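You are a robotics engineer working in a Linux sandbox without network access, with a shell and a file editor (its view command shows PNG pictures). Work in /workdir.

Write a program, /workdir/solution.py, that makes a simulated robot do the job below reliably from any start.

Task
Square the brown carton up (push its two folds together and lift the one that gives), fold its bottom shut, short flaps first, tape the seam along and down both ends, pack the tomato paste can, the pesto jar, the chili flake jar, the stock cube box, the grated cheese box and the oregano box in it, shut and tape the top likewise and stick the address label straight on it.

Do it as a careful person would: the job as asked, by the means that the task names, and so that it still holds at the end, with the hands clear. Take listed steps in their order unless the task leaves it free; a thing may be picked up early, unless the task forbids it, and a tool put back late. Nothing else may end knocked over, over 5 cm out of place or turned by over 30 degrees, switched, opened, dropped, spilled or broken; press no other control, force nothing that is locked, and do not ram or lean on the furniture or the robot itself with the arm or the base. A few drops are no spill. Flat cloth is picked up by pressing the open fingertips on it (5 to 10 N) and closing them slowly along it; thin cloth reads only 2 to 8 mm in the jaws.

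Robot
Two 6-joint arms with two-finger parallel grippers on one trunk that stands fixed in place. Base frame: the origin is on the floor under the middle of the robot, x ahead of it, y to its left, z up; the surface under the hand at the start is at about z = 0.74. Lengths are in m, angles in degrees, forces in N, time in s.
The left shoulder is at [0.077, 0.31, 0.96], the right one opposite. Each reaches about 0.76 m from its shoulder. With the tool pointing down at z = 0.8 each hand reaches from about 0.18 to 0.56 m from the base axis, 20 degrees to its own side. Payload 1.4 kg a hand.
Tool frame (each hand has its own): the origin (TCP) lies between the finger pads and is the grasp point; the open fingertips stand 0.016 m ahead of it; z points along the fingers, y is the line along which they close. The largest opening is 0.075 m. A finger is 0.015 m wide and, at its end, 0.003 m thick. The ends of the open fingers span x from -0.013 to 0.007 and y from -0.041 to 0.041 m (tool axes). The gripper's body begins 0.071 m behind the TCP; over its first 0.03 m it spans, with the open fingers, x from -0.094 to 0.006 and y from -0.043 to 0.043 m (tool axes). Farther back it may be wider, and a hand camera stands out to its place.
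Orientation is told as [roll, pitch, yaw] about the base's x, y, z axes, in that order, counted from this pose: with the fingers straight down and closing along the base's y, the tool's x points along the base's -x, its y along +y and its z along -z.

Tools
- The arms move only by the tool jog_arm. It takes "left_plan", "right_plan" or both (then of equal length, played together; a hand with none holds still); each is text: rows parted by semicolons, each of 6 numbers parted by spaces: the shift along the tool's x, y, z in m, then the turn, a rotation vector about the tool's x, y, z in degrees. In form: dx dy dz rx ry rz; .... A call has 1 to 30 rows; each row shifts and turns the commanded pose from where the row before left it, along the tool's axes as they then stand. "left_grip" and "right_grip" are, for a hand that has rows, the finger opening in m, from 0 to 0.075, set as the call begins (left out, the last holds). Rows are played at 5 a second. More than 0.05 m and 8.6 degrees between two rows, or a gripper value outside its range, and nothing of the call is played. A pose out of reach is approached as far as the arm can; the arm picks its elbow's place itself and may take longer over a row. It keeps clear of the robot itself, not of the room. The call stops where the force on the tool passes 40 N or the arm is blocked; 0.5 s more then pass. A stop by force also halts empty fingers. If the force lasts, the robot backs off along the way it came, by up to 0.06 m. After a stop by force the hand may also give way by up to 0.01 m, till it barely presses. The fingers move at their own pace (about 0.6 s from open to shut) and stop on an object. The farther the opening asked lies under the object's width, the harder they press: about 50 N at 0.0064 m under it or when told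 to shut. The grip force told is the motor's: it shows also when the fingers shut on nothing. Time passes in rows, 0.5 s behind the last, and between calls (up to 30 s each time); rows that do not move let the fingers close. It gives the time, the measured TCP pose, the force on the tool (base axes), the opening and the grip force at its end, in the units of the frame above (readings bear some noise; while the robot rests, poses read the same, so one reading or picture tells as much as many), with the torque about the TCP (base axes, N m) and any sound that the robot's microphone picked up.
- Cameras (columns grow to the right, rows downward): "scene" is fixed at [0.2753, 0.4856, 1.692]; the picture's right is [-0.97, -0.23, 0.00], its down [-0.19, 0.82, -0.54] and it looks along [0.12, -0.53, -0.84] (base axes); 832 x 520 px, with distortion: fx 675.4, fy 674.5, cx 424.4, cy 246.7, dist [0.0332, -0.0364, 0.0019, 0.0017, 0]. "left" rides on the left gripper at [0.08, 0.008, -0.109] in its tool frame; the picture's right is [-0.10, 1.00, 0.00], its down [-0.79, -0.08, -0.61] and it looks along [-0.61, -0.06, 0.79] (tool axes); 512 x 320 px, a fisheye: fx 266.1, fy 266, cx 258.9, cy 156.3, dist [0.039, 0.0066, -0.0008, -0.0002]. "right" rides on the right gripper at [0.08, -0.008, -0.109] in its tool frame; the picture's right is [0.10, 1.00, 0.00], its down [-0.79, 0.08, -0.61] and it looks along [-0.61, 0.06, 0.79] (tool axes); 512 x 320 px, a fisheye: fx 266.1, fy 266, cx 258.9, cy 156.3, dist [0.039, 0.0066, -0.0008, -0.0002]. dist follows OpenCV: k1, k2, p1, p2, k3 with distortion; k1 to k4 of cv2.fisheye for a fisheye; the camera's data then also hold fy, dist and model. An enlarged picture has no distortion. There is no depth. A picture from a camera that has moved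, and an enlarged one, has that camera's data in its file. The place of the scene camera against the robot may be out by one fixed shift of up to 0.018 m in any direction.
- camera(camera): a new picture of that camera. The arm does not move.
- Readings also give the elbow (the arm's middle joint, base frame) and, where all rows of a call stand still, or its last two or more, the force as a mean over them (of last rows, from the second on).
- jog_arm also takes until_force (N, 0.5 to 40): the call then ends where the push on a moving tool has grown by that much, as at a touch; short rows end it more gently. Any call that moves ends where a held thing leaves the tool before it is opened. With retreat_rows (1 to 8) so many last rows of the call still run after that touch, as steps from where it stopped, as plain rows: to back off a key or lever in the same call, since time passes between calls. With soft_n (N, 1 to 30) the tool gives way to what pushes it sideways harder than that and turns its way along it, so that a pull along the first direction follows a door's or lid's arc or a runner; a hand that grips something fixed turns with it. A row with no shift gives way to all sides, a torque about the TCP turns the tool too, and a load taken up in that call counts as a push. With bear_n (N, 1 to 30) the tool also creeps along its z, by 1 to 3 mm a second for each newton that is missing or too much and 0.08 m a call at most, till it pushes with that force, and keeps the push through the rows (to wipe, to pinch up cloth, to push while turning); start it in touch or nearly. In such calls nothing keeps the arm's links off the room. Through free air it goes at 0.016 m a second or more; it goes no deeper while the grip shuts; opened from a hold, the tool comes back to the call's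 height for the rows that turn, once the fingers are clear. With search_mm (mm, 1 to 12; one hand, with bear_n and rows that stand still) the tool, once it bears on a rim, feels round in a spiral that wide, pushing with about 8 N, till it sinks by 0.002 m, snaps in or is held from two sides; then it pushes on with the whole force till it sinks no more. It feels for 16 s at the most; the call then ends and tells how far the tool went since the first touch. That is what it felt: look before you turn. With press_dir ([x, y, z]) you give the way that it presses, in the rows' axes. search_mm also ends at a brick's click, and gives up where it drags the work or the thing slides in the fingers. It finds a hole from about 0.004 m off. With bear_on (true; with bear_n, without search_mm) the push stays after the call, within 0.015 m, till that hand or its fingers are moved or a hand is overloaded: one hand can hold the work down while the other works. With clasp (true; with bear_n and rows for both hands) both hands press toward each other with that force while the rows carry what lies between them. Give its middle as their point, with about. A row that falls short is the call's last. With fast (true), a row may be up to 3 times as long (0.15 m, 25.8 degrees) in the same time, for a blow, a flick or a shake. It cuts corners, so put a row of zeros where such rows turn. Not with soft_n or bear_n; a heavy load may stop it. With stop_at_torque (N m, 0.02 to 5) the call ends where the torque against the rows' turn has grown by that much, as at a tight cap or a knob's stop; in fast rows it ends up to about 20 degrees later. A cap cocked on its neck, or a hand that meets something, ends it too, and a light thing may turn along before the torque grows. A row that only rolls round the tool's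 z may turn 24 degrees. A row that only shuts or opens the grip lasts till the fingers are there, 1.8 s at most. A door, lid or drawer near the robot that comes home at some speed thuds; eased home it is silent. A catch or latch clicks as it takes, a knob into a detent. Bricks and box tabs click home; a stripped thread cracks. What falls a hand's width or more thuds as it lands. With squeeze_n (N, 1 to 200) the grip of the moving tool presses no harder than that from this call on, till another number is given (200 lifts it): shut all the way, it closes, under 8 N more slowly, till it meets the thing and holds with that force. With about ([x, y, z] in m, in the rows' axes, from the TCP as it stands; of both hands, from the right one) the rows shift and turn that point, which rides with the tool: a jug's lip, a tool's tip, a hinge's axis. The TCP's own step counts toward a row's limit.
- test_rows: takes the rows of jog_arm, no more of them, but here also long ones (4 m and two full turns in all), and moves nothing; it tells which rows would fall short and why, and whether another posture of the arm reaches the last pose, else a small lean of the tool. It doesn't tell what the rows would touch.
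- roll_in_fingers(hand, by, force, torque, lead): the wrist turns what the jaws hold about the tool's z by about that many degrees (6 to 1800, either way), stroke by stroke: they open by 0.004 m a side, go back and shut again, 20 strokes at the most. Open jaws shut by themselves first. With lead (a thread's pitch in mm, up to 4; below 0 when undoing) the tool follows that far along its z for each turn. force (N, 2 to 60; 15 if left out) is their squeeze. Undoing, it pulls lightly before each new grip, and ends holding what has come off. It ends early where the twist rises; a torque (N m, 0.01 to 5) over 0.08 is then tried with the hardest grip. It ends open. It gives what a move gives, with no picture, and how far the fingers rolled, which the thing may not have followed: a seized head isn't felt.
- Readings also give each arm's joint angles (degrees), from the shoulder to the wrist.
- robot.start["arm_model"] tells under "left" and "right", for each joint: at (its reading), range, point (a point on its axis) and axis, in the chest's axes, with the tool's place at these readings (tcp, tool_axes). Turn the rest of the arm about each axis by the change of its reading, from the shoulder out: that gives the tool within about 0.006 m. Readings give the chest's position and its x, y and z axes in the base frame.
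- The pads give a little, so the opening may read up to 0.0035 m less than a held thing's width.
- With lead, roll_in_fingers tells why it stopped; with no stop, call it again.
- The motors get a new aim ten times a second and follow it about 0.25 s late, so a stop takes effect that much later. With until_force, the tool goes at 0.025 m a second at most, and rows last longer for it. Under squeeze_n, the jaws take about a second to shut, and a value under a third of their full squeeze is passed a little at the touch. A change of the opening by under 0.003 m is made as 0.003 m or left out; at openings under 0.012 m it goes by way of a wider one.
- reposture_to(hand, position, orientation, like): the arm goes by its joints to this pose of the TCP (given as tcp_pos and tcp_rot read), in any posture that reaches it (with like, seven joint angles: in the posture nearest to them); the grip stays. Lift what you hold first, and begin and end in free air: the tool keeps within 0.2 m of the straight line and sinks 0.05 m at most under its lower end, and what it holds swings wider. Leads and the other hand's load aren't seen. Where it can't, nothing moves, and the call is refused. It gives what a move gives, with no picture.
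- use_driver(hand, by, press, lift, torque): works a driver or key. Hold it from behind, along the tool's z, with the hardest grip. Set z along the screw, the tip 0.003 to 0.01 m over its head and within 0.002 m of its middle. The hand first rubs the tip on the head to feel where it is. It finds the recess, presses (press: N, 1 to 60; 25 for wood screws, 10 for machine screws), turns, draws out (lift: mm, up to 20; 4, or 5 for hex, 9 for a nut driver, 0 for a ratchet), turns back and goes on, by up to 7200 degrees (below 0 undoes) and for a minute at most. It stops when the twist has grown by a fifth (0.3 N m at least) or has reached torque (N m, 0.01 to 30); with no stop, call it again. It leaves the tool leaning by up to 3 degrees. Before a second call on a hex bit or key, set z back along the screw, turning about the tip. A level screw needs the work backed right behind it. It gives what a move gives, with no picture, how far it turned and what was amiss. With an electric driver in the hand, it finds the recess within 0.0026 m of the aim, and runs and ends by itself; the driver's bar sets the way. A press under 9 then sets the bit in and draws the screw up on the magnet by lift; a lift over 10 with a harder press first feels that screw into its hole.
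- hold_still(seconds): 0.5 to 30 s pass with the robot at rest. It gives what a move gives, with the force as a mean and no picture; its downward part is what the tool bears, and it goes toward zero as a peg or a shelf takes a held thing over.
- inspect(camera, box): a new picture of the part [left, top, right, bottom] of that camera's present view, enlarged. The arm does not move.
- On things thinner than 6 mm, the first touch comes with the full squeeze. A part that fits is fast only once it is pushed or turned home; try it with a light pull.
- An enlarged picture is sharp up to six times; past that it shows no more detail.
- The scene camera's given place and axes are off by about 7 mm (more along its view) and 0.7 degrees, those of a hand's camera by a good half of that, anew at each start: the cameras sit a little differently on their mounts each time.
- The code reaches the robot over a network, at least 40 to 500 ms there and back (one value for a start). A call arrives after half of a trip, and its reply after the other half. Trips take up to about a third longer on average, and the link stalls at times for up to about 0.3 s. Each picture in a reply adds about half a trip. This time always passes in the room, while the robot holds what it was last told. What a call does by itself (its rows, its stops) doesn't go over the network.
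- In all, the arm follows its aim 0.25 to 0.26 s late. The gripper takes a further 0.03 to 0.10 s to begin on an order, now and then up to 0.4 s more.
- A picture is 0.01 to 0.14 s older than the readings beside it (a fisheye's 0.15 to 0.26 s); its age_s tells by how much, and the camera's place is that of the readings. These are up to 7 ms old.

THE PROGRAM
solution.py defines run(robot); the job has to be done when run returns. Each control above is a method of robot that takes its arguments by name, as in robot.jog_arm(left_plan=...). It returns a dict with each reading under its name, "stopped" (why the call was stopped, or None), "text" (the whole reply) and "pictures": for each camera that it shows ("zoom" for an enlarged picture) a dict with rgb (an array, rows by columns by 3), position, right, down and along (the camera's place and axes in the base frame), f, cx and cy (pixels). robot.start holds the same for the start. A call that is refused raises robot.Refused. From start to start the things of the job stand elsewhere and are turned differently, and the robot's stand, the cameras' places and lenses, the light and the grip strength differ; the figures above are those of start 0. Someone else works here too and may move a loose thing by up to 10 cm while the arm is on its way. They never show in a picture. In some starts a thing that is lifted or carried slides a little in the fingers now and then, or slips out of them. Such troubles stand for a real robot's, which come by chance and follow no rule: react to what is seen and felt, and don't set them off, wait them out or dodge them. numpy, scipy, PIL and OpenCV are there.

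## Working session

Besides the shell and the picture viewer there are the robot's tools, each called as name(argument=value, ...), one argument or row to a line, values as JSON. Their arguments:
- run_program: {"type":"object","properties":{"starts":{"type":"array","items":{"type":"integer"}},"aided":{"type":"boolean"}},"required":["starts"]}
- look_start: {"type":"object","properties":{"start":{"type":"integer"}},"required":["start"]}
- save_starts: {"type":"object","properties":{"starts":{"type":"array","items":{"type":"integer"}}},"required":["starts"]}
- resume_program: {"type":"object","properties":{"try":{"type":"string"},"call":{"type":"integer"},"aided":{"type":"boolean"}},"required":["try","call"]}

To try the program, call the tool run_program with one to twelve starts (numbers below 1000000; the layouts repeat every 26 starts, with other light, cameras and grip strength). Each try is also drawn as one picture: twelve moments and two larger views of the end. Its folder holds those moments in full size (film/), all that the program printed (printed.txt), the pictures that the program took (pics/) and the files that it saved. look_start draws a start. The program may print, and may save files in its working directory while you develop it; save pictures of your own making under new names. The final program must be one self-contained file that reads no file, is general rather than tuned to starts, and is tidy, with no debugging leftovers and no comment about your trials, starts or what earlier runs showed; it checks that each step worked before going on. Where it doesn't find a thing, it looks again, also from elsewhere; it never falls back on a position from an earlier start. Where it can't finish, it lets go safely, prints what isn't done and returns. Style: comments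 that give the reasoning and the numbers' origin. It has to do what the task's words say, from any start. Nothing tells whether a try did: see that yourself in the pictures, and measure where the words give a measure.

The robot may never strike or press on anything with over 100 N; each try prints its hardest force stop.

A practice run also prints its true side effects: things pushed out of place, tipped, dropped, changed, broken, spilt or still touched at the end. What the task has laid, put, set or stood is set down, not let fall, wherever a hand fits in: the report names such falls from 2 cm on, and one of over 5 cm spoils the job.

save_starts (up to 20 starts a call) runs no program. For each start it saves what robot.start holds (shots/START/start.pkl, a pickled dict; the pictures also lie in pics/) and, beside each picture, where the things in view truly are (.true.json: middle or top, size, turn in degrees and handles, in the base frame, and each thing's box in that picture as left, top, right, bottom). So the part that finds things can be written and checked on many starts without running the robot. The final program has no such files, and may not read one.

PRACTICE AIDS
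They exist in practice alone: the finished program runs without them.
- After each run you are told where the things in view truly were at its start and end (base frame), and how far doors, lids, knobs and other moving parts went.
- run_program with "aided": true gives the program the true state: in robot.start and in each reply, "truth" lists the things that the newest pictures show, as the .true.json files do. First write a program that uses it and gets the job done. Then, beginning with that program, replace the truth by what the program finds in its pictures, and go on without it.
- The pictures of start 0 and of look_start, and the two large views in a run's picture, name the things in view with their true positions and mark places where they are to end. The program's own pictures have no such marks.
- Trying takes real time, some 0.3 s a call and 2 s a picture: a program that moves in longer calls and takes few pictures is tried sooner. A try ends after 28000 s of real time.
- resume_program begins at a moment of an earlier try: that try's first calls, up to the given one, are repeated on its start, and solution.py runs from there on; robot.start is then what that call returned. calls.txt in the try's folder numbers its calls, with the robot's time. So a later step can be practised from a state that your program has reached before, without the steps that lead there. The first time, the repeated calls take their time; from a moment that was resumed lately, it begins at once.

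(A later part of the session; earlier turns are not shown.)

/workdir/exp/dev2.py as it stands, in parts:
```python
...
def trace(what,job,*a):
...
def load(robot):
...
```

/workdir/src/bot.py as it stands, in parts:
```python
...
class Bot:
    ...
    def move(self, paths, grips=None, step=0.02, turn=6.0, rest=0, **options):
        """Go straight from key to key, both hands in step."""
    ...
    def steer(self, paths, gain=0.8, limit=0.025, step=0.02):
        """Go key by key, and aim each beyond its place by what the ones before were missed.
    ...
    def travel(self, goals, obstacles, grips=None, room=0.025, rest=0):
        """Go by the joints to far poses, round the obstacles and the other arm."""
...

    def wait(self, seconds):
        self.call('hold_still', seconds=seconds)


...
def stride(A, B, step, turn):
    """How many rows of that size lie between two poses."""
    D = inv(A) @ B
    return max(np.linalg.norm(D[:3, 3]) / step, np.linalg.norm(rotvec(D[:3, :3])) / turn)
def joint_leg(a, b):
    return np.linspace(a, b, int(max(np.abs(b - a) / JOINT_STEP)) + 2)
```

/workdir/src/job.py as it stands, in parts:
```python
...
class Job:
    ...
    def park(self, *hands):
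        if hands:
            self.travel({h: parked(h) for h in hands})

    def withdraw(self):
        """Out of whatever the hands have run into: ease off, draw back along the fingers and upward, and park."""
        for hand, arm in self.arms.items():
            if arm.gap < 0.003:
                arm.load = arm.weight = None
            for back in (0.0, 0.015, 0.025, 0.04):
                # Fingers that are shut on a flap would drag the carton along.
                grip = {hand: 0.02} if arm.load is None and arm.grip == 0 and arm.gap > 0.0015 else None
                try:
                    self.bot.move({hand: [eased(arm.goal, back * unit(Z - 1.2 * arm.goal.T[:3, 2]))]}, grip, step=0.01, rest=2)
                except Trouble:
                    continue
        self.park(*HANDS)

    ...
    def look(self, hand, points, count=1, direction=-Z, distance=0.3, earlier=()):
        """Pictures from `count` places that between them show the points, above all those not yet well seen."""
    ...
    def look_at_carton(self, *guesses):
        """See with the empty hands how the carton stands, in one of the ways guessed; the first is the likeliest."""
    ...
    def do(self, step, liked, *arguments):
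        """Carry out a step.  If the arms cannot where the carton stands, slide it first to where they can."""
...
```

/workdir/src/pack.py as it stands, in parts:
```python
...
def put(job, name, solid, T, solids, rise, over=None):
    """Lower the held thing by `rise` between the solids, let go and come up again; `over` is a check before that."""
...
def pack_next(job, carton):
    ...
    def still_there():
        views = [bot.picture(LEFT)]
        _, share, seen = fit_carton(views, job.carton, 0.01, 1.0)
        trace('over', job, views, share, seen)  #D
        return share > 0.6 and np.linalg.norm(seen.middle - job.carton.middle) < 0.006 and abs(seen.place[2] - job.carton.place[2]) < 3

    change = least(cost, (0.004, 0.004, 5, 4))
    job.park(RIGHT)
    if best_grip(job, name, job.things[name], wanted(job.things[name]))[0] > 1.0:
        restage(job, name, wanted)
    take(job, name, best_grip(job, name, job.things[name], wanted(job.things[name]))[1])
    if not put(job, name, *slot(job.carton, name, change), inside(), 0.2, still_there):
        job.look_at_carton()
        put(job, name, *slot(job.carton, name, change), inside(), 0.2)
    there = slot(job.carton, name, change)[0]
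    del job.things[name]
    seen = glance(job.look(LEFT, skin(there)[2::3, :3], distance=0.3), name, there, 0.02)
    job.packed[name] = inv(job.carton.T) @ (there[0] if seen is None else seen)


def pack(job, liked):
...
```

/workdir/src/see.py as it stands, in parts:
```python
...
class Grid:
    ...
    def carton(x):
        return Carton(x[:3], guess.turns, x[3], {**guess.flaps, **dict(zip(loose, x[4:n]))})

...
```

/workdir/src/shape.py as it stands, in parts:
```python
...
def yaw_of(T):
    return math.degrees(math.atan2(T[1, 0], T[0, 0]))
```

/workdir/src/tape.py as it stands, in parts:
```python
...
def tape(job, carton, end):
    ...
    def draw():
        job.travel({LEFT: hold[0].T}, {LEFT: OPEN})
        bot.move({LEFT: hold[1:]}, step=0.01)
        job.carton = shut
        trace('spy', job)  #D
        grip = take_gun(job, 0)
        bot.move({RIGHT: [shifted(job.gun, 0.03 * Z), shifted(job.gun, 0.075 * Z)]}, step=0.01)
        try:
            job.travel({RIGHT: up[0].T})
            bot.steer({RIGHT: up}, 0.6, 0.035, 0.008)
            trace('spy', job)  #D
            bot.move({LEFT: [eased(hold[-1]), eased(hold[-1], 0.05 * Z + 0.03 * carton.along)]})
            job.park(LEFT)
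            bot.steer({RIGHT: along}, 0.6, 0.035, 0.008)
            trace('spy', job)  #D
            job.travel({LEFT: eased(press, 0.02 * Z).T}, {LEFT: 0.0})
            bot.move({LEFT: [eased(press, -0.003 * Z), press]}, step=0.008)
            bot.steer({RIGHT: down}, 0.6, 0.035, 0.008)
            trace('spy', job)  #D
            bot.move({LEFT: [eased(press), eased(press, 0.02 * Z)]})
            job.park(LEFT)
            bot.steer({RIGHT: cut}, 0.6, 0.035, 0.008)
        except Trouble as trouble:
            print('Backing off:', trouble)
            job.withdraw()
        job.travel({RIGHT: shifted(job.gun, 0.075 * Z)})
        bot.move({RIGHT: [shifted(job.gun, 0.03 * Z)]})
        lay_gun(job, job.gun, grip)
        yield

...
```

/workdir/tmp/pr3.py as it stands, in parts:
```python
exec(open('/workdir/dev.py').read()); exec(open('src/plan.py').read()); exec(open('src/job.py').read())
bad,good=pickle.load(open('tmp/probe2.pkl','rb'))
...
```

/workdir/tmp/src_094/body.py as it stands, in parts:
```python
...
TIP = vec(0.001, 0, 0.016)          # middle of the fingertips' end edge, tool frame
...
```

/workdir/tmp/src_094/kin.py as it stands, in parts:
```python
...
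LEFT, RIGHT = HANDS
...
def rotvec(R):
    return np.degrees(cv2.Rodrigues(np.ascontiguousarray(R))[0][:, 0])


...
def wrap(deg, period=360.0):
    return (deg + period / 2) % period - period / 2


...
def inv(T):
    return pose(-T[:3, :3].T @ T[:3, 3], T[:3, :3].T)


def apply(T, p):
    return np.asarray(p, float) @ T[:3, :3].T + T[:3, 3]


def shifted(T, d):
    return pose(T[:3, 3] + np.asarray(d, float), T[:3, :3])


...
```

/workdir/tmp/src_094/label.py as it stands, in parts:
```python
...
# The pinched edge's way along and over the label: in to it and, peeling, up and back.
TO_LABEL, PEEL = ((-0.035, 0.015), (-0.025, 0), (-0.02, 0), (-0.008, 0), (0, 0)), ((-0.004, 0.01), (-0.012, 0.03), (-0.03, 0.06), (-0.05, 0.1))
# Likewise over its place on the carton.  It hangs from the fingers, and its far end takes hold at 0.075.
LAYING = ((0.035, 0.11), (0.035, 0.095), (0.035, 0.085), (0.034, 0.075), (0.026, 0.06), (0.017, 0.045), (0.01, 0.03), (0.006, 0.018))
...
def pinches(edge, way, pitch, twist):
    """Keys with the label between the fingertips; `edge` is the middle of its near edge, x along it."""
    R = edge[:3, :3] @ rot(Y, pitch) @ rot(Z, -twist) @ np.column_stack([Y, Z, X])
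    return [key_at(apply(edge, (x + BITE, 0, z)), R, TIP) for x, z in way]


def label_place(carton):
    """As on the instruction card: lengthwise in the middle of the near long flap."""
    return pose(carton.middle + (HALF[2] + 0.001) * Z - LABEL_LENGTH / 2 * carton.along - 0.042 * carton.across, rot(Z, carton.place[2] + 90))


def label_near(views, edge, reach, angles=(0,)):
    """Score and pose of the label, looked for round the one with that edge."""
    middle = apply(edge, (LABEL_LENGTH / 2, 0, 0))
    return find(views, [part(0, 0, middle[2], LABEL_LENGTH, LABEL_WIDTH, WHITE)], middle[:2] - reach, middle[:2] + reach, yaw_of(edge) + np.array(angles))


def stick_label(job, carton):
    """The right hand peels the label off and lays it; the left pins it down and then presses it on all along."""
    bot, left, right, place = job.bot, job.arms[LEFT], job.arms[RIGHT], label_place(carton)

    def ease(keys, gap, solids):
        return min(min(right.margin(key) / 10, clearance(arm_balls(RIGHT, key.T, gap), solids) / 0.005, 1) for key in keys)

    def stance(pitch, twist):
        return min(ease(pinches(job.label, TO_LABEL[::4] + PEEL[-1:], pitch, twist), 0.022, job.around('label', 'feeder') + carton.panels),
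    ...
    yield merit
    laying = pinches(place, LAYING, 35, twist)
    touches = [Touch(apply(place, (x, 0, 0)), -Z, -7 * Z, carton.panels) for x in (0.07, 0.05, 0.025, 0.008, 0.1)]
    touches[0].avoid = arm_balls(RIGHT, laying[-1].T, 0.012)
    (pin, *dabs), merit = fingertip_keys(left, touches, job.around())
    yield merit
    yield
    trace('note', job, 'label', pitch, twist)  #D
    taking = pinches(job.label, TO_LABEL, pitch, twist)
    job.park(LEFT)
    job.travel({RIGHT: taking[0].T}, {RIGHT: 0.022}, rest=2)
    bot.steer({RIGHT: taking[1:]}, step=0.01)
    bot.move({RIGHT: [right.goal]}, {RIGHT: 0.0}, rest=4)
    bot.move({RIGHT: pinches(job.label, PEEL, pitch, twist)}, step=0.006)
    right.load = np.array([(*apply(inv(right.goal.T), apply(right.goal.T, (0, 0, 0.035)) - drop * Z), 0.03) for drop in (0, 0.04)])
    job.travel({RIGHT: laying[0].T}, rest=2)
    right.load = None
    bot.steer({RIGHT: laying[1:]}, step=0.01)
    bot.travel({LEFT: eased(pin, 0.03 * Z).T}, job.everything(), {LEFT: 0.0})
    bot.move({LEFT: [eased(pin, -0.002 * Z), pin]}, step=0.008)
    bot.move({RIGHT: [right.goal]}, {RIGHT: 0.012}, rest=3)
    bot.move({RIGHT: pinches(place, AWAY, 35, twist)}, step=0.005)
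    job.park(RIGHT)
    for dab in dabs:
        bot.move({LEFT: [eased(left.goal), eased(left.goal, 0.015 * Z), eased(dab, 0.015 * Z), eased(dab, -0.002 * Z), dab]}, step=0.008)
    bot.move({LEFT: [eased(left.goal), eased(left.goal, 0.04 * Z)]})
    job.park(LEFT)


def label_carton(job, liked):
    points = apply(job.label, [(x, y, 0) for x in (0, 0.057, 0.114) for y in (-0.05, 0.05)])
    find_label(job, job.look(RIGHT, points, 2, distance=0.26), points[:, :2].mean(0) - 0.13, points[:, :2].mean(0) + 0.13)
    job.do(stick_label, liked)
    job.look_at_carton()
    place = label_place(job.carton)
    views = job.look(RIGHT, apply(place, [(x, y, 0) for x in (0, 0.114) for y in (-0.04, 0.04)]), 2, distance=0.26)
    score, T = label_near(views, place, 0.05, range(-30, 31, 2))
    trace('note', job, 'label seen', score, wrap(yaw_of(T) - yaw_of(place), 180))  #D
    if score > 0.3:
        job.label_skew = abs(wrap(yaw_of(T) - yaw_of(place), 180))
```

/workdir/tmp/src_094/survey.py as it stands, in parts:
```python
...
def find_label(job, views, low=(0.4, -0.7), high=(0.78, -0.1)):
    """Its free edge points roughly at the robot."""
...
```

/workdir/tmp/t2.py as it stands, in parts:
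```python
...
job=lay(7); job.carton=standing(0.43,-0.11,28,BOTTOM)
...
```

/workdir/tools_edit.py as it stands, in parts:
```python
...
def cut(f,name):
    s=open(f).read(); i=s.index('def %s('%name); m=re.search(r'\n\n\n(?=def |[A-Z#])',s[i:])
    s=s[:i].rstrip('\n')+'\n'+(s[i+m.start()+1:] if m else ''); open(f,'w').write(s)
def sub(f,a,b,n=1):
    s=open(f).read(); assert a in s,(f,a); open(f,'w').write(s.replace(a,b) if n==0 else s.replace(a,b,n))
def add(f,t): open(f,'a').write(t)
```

```bash
cd /workdir && grep -n "  ! " runs/096_start59/out.txt | cut -c1-220 | head -4; grep -n "over " runs/096_start5[2-9]/out.txt | grep -o "start5.\|\[over[^]]*\]" | tr '\n' ' ' | sed 's/start/\n/g' | awk '{a[$1]=a[$1] $3 $4} END{for(k in a) print k, a[k]}' | sort; sed -n '/def fit_carton/,$p' src/see.py; cat src/fit.py
```

```text
82:   ! 446 left hand out of reach, approached as far as the arm can row 13 (row 13: the arm would meet the other arm; short by 0.01 m and 1.0 degrees)
93:   ! 495 left hand out of reach, approached as far as the arm can row 12 (row 12: the arm would meet the other arm; short by 0.004 m and 0.0 degrees)
104:   ! 547 left hand out of reach, approached as far as the arm can row 1 (row 1: the arm would meet the other arm; short by 0.011 m and 1.0 degrees)
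115:   ! 596 left hand out of reach, approached as far as the arm can row 11 (row 11: the arm would meet the other arm; short by 0.007 m and 0.0 degrees)
 
52 63d-9,-7,0]85d-4,-6,-1]88d-5,-3,-2]60d-2,-4,0]88d-3,0,-1]73d-3,-8,-1]
54 60d-3,-3,0]76d-4,0,0]68d1,1,1]52d-2,-1,1]62d-4,-31,1]54d-2,1,1]
55 93d1,-6,0]89d-1,-6,-1]88d-1,-3,0]74d2,-6,-1]84d0,-3,0]86d0,-6,-1]
56 97d0,-3,0]95d0,-2,0]73d-1,1,0]80d2,-3,1]77d0,0,-1]
57 52d-4,0,2]50d-10,-2,1]43d-4,-24,-1]
58 65d0,-8,1]62d-2,-7,0]63d-1,-5,0]75d-2,0,-1]56d0,0,0]59d-2,-4,0]
59 85d-2,-8,-1]77d-3,-8,-1]55d-3,7,-1]61d-1,-5,1]42d-8,3,5]31d-10,0,4]38d-11,-1,6]37d-10,0,4]41d-9,-5,4]
def fit_carton(views, guess, give=3.0, flap_give=6.0):
    """The carton that fits the views best: its support, the share of its outline that is seen, and itself.

    The support is the number of outline points seen beyond half of them; it tells rival guesses apart.
    The shear may differ from the guess by `give` degrees or so, a flap that is not taped down by `flap_give`.
    """
    loose = [f for f in FLAPS if guess.angle(*f) != 90.0]
    n = 4 + len(loose)

    def carton(x):
        return Carton(x[:3], guess.turns, x[3], {**guess.flaps, **dict(zip(loose, x[4:n]))})

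    def model(x):
        return carton(x).panels, [v.T @ small_pose((0, 0, 0, *turn, 0)) for v, turn in zip(views, x[n:].reshape(-1, 2))]

    def fit(start, reaches):
        x, hits, counts = fit_outline(views, model, np.r_[start.place, start.shear, [start.angle(*f) for f in loose], [0, 0] * len(views)],
                                      [0.012, 0.012, 4.0, give] + [flap_give] * len(loose) + [0.35] * 2 * len(views), reaches)
        return (hits - counts / 2).sum(), hits.sum() / counts.sum(), carton(x)

    # With its bottom open the carton stays at any shear that it is pushed to, from 60 degrees up.
    limp = guess.limp and guess.shear > 45
    starts = [guess] + [place_roughly(views, guess.sheared(guess.shear + more)) for more in (0, -12, -24, 12)[:4 if limp else 1]]
    best = max((fit(start, (24, 10, 5, 3)) for start in starts), key=first)
    return max(best, fit(Carton(best[2].place, guess.turns, best[2].shear, guess.flaps), (10, 6, 4, 3)), key=first)


def card_edge(view, pixels, normals, reach):
    """How much each place along the normals looks like the end of brown card.

    From afar only an end in front of something pale counts; close by, any change of colour does.
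    """
    s = np.arange(-reach - 6, reach + 6.01, 0.5)
    places = pixels[:, None] + s[None, :, None] * normals[:, None]
    colour = np.log(view.sample(places, view.smooth) + 8)
    warm = colour[..., 0] - colour[..., 2]          # card reads 0.45 (at a glancing angle) to 1.0, the table 0.15 to 0.4
    blue = np.exp(colour[..., 2])
    rise = np.maximum((blue[:, 14:-10] - blue[:, 10:-14]) / blue[:, 16:-8], 1.3 * (warm[:, 10:-14] - warm[:, 14:-10]))
    inside, outside = warm[:, :-24], warm[:, 18:-6]
    score = np.clip(rise, 0, 1) * (inside > 0.45) * (outside < np.minimum(0.55, inside - 0.12))
    if reach < 7:
        change = np.linalg.norm(colour[:, 14:-10] - colour[:, 10:-14], axis=2)
        score = np.maximum(score, 0.3 * np.tanh(1.7 * change) * (np.maximum(inside, warm[:, 8:-16]) > 0.42))
    return score * view.visible(places[:, 12:-12])


def any_edge(view, pixels, normals, reach):
    """How sharply the colour changes at each place along the normals."""
    places = pixels[:, None] + np.arange(-reach - 1, reach + 1.01, 0.5)[None, :, None] * normals[:, None]
    colour = np.log(view.sample(places, view.smooth) + 8)
    return np.tanh(1.5 * np.linalg.norm(colour[:, 4:] - colour[:, :-4], axis=2)) * view.visible(places[:, 2:-2])


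def fit_outline(views, model, x0, sigma, reaches=(40, 12, 5, 3), edge=card_edge, lines=outline, extra=None, start=None):
    """Fit parameters x so that a model's outline lies on the edges seen.

    model(x) gives the boxes and a camera pose for each view; sigma is how far x may lie from x0;
    extra(x) gives further misfits, in units of their errors.
    Returns x and, per view, how many outline points found an edge and how many there were.
    """
    x0, sigma = np.asarray(x0, float), np.asarray(sigma, float)
    x, rng = x0 if start is None else start, np.random.default_rng(0)
    for reach in reaches:
        boxes, cameras = model(x)
        seen = [lines(v, c, boxes) for v, c in zip(views, cameras)]
        if sum(len(s[0]) for s in seen) < 12:
            return x, np.zeros(len(views)), np.ones(len(views))
        columns = []
        for step in np.diag(sigma * 0.01):
            moved, cameras = model(x + step)
            columns.append(np.concatenate([((v.project(placed(moved, o, p), c) - px) * n).sum(1)
                                           for v, c, (o, p, px, n) in zip(views, cameras, seen)]) * 100)
        J = np.column_stack(columns)
        score = np.vstack([edge(v, s[2], s[3], reach) for v, s in zip(views, seen) if len(s[0])])
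        here = (x - x0) / sigma
        if reach > 15:
            x = x + sigma * vote(J, score, here, rng)
            continue
        offset, strength = peaks(score)
        found = strength > 0.12
        move, prior, pull = np.zeros(len(x)), np.eye(len(x)), -here
        if extra:
            misfit = extra(x)
            K = np.column_stack([(extra(x + step) - misfit) * 100 for step in np.diag(sigma * 0.01)])
            prior, pull = prior + K.T @ K, pull - K.T @ misfit
        for scale in (reach / 2, reach / 4, max(reach / 8, 0.5)):
            weight = found / (1 + ((offset - J @ move) / scale) ** 2) ** 2
            # Neighbouring points share their errors, so each counts as if it were good to 2 pixels only.
            H = J.T @ (J * weight[:, None]) / 4 + prior
            move = np.linalg.solve(H, J.T @ (weight * offset) / 4 + pull)
        x = x + sigma * move
    good = found & (np.abs(offset - J @ move) < 1.5)
    parts = np.split(good, np.cumsum([len(s[0]) for s in seen])[:-1])
    return x, np.array([p.sum() for p in parts]), np.array([max(len(p), 1) for p in parts])


def peaks(score):
    """Place (pixels from the middle) and height of each row's best edge, nearer ones preferred."""
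    middle = (score.shape[1] - 1) / 2
    i = np.argmax(score * (1 - 0.4 * np.abs(np.arange(score.shape[1]) - middle) / middle), 1)
    window = np.clip(i[:, None] + np.arange(-3, 4), 0, score.shape[1] - 1)
    near = np.take_along_axis(score, window, 1)
    top = near.max(1)
    weight = np.maximum(near - 0.5 * top[:, None], 0) + 1e-9
    return ((window * weight).sum(1) / weight.sum(1) - middle) / 2, top


def vote(J, score, here, rng):
    """Coarse search: the step (in sigmas) that lays most outline points near an edge."""
    rows = np.arange(len(score))[::max(1, len(score) // 250)]
    middle = (score.shape[1] - 1) // 2
    hit = (score[rows] > 0.12).astype(np.float32)
    tries = rng.normal(size=(3000, J.shape[1])) - here
    for width, spread in ((14, 0.35), (8, 0.15), (4, 0.06), (2, 0.0)):
        soft = cv2.blur(cv2.dilate(hit, np.ones((1, 2 * width + 1))), (2 * width + 1, 1))
        soft[:, [0, -1]] = 0
        place = np.clip(np.rint(2 * tries @ J[rows].T).astype(int) + middle, 0, 2 * middle)
        merit = soft[np.arange(len(rows)), place].mean(1) - 0.003 * ((tries + here) ** 2).sum(1)
        best = tries[np.argsort(-merit)[:20]]
        tries = np.vstack([best, np.repeat(best, 60, 0) + spread * rng.normal(size=(1200, J.shape[1]))])
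    return best[0]
```

```bash
cd /workdir && cat > tmp/e.py <<'EOF'
from tools_edit import *
f='src/label.py'
sub(f,"""TO_LABEL, PEEL = ((-0.035, 0.015), (-0.025, 0), (-0.02, 0), (-0.008, 0), (0, 0)), ((-0.004, 0.01), (-0.012, 0.03), (-0.03, 0.06), (-0.05, 0.1))
""","""TO_LABEL, PEEL = ((-0.035, 0.015), (-0.025, 0), (-0.02, 0), (-0.008, 0), (0, 0)), ((-0.002, 0.02), (-0.012, 0.035), (-0.03, 0.06), (-0.05, 0.1))
# The label is stiff, and shutting jaws tilt its end to their own slant: so they shut by steps as they rise with it.
PINCH, PINCH_GAPS = ((0.001, 0.004), (0.002, 0.009), (0.003, 0.012)), (0.013, 0.007, 0.0)
""")
sub(f,"""    taking = pinches(job.label, TO_LABEL, pitch, twist)
    job.park(LEFT)
    job.travel({RIGHT: taking[0].T}, {RIGHT: 0.022}, rest=2)
    bot.steer({RIGHT: taking[1:]}, step=0.01)
    bot.move({RIGHT: [right.goal]}, {RIGHT: 0.0}, rest=4)
    bot.move({RIGHT: pinches(job.label, PEEL, pitch, twist)}, step=0.006)
    right.load = np.array([(*apply(inv(right.goal.T), apply(right.goal.T, (0, 0, 0.035)) - drop * Z), 0.03) for drop in (0, 0.04)])
    job.travel({RIGHT: laying[0].T}, rest=2)
    right.load = None
""","""    job.park(LEFT)
    if right.load is None:
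        peel_label(job, pitch, twist)
    right.load = np.array([(*apply(inv(right.goal.T), apply(right.goal.T, (0, 0, 0.035)) - drop * Z), 0.03) for drop in (0, 0.04)])
    job.travel({RIGHT: laying[0].T}, rest=2)
    right.load = right.load[:0]
""")
sub(f,"""    bot.move({RIGHT: [right.goal]}, {RIGHT: 0.012}, rest=3)
""","""    right.load = None
    bot.move({RIGHT: [right.goal]}, {RIGHT: 0.012}, rest=3)
""")
sub(f,"""def stick_label(job, carton):""","""def peel_label(job, pitch, twist):
    bot, taking = job.bot, pinches(job.label, TO_LABEL, pitch, twist)
    job.travel({RIGHT: taking[0].T}, {RIGHT: 0.022}, rest=2)
    bot.steer({RIGHT: taking[1:]}, step=0.01)
    trim = apply(job.arms[RIGHT].goal.T, TIP) - apply(taking[-1].T, TIP)
    for key, gap in zip(pinches(shifted(job.label, trim), PINCH, pitch, twist), PINCH_GAPS):
        bot.move({RIGHT: [key]})
        bot.close(RIGHT, gap)
    job.arms[RIGHT].load = np.zeros((0, 4))
    bot.move({RIGHT: pinches(job.label, PEEL, pitch, twist)}, step=0.006)


def stick_label(job, carton):""")
cut(f,'label_carton')
add(f,'''def label_carton(job, liked):
    """Stick the label on, unless an earlier try has left it there, and see how straight it lies."""
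    def on_carton():
        place = label_place(job.carton)
        views = job.look(RIGHT, apply(place, [(x, y, 0) for x in (0, 0.114) for y in (-0.04, 0.04)]), 2, distance=0.26)
        score, T = label_near(views, place, 0.05, range(-30, 31, 2))
        trace('note', job, 'label seen', score, wrap(yaw_of(T) - yaw_of(place), 180))  #D
        job.label_skew = abs(wrap(yaw_of(T) - yaw_of(place), 180)) if score > 0.3 else None

    if job.arms[RIGHT].load is None:
        points = apply(job.label, [(x, y, 0) for x in (0, 0.057, 0.114) for y in (-0.05, 0.05)])
        try:
            find_label(job, job.look(RIGHT, points, 2, distance=0.26), points[:, :2].mean(0) - 0.13, points[:, :2].mean(0) + 0.13)
        except Trouble:
            return on_carton()
    job.do(stick_label, liked)
    job.look_at_carton()
    on_carton()
''')
f='src/bot.py'
sub(f,"""    def wait(self, seconds):""","""    def close(self, hand, gap):
        \"\"\"Shut the fingers to that gap.  The jolt of a first touch may halt them; then they go on from there.\"\"\"
        try:
            self.move({hand: [self.arms[hand].goal]}, {hand: gap}, rest=2)
        except Trouble:
            self.move({hand: [self.arms[hand].goal]}, {hand: gap}, rest=2)

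    def wait(self, seconds):""")
sub(f,"""    return max(np.linalg.norm(D[:3, 3]) / step, np.linalg.norm(rotvec(D[:3, :3])) / turn)
def joint_leg""","""    return max(np.linalg.norm(D[:3, 3]) / step, np.linalg.norm(rotvec(D[:3, :3])) / turn)


def joint_leg""")
f='src/job.py'
sub(f,"""            if arm.gap < 0.003:
                arm.load""","""            if arm.weight and arm.gap < 0.003:
                arm.load""")
f='src/pack.py'
sub(f,"""share > 0.6 and np.linalg.norm(seen.middle - job.carton.middle) < 0.006 and abs(seen.place[2] - job.carton.place[2]) < 3""","""share > 0.45 and np.linalg.norm(seen.middle - job.carton.middle) < 0.012 and abs(seen.place[2] - job.carton.place[2]) < 3""")
sub(f,"""        job.look_at_carton()
        put(""","""        job.look_at_carton()
        job.park(RIGHT)
        put(""")
EOF
python3 tmp/e.py; grep -n "weight" src/tape.py | head; grep -n "def find_label" -A14 src/survey.py; ./mk.sh exp/dev2.py exp/t2.py; python3 -c "import solution"
```

```text
50:    arm.load, arm.weight = carried(GUN, inv(grip)), (GUN_WEIGHT, apply(inv(grip), GUN_MIDDLE))
58:    arm.weight = None
43:def find_label(job, views, low=(0.4, -0.7), high=(0.78, -0.1)):
44-    """Its free edge points roughly at the robot."""
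45-    T = job.seek(RIGHT, 'label', views, LABEL_TOPS, low, high, range(-60, 61, 5))
46-    T = refine(views, LABEL_TOPS, T)[0]
47-    job.label = T @ pose((-LABEL_LENGTH / 2, 0, LABEL_HEIGHT - T[2, 3]))
48-    job.things['feeder'] = job.label @ pose((0.082, 0, -0.0375)), vec(0.06, 0.059, 0.0375)
49-    job.things['label'] = job.label @ pose((0.015, 0, 0)), vec(0.015, LABEL_WIDTH / 2, 0.002)
50-
51-
52-def find_board(job, hand, name, views, size, middle, reach, angles):
53-    T = job.seek(hand, name, views, [part(0, 0, BOARD_TOP, *size, WOOD)], middle - reach, middle + reach, angles, enough=0.2)
54-    job.things[name] = shifted(T, (TABLE + BOARD_TOP) / 2 * Z), vec(*size, BOARD_TOP - TABLE) / 2
55-
56-
57-def survey(job):
```

resume_program(
  try="096_start58",
  call=630,
  aided=true,
)

```text
start 58: the program ran to its end; ended at 1698 s after 44 calls; force stops 0; side effects: none; picture: runs/099_start58/film.png
truly, at the start (base frame, m): brown carton middle [0.431, 0.081, 0.742], turned -86.0 degrees; tomato paste can middle [0.504, 0.274, 0.78], turned 80.0 degrees; brown carton inside top [0.387, 0.078, 0.828], turned -86.0 degrees; pesto jar middle [0.406, 0.282, 0.782], turned 85.0 degrees; chili flake jar middle [0.308, 0.289, 0.784], turned 90.0 degrees; stock cube box middle [0.512, 0.373, 0.764], turned 84.0 degrees; grated cheese box middle [0.414, 0.381, 0.778], turned 89.0 degrees; oregano box middle [0.316, 0.389, 0.774], turned 83.0 degrees; address label middle [0.564, -0.337, 0.815], turned -95.0 degrees; brown carton front bottom flap middle [0.338, 0.074, 0.742], turned to 0.0 degrees (shut 90.0, open 0.0); brown carton left bottom flap middle [0.339, 0.11, 0.749], turned to 0.0 degrees (shut 90.0, open 0.0); brown carton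 back bottom flap middle [0.349, -0.095, 0.752], turned to 0.0 degrees (shut 90.0, open 0.0); goods board middle [0.41, 0.331, 0.744], turned 85.0 degrees; brown carton right bottom flap middle [0.355, -0.13, 0.745], turned to -0.0 degrees (shut 90.0, open 0.0); brown carton left wall middle [0.429, 0.116, 0.749], turned to 2.0 degrees (shut 90.0, open 0.0); brown carton back wall middle [0.443, -0.089, 0.752], turned to 178.0 degrees (shut 90.0, open 0.0)
truly, at the end (base frame, m): brown carton middle [0.624, -0.035, 0.792], turned -73.0 degrees; address label middle [0.502, -0.072, 0.845], turned 17.0 degrees; red tape gun middle [0.391, -0.489, 0.778], turned 75.0 degrees; packing board middle [0.39, -0.485, 0.744], turned -104.0 degrees; goods board middle [0.41, 0.331, 0.744], turned 85.0 degrees; label feeder middle [0.59, -0.34, 0.777], turned -95.0 degrees; brown carton right top flap middle [0.565, -0.136, 0.839], turned to 89.8 degrees (shut 90.0, open 0.0)
truly, parts that move: brown carton front bottom flap turns from 90 (shut) to 0 (open) degrees: 0 at the start, 0 to 90.3 on the way, 90 at the end; brown carton left bottom flap turns from 90 (shut) to 0 (open) degrees: 0 at the start, -0.2 to 146.6 on the way, 89.7 at the end; brown carton back bottom flap turns from 90 (shut) to 0 (open) degrees: 0 at the start, 0 to 90.3 on the way, 90 at the end; brown carton right bottom flap turns from 90 (shut) to 0 (open) degrees: -0 at the start, -1.4 to 148.2 on the way, 89.7 at the end; brown carton left wall turns from 90 (shut) to 0 (open) degrees: 2 at the start, 2 to 135 on the way, 89.9 at the end; brown carton back wall turns from 90 (shut) to 0 (open) degrees: 178 at the start, 45 to 178 on the way, 90.1 at the end; brown carton left top flap turns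 from 90 (shut) to 0 (open) degrees: 0 at the start, -1 to 106.6 on the way, 89.8 at the end; brown carton front top flap turns from 90 (shut) to 0 (open) degrees: 0 at the start, 0 to 90.3 on the way, 90.1 at the end
```

```bash
cd /workdir && cat $(ls -d runs/* | tail -1)/out.txt | cut -c1-220
```

```text
resume 096_start58/ck_1590.40_0.4987.pkl 1.06
[label 63 e-1,2]634 stick_label (0.543,-0.0603,17.4) 0.9
634 label 32 20
669 LOOK88 96 k3 544,-61,18 sh90 90,90,90,90/90,90,90,90 
673 label seen 0.85991716 0
== 19 stick the label on: call 673 t 1692 cpu 9
END
```

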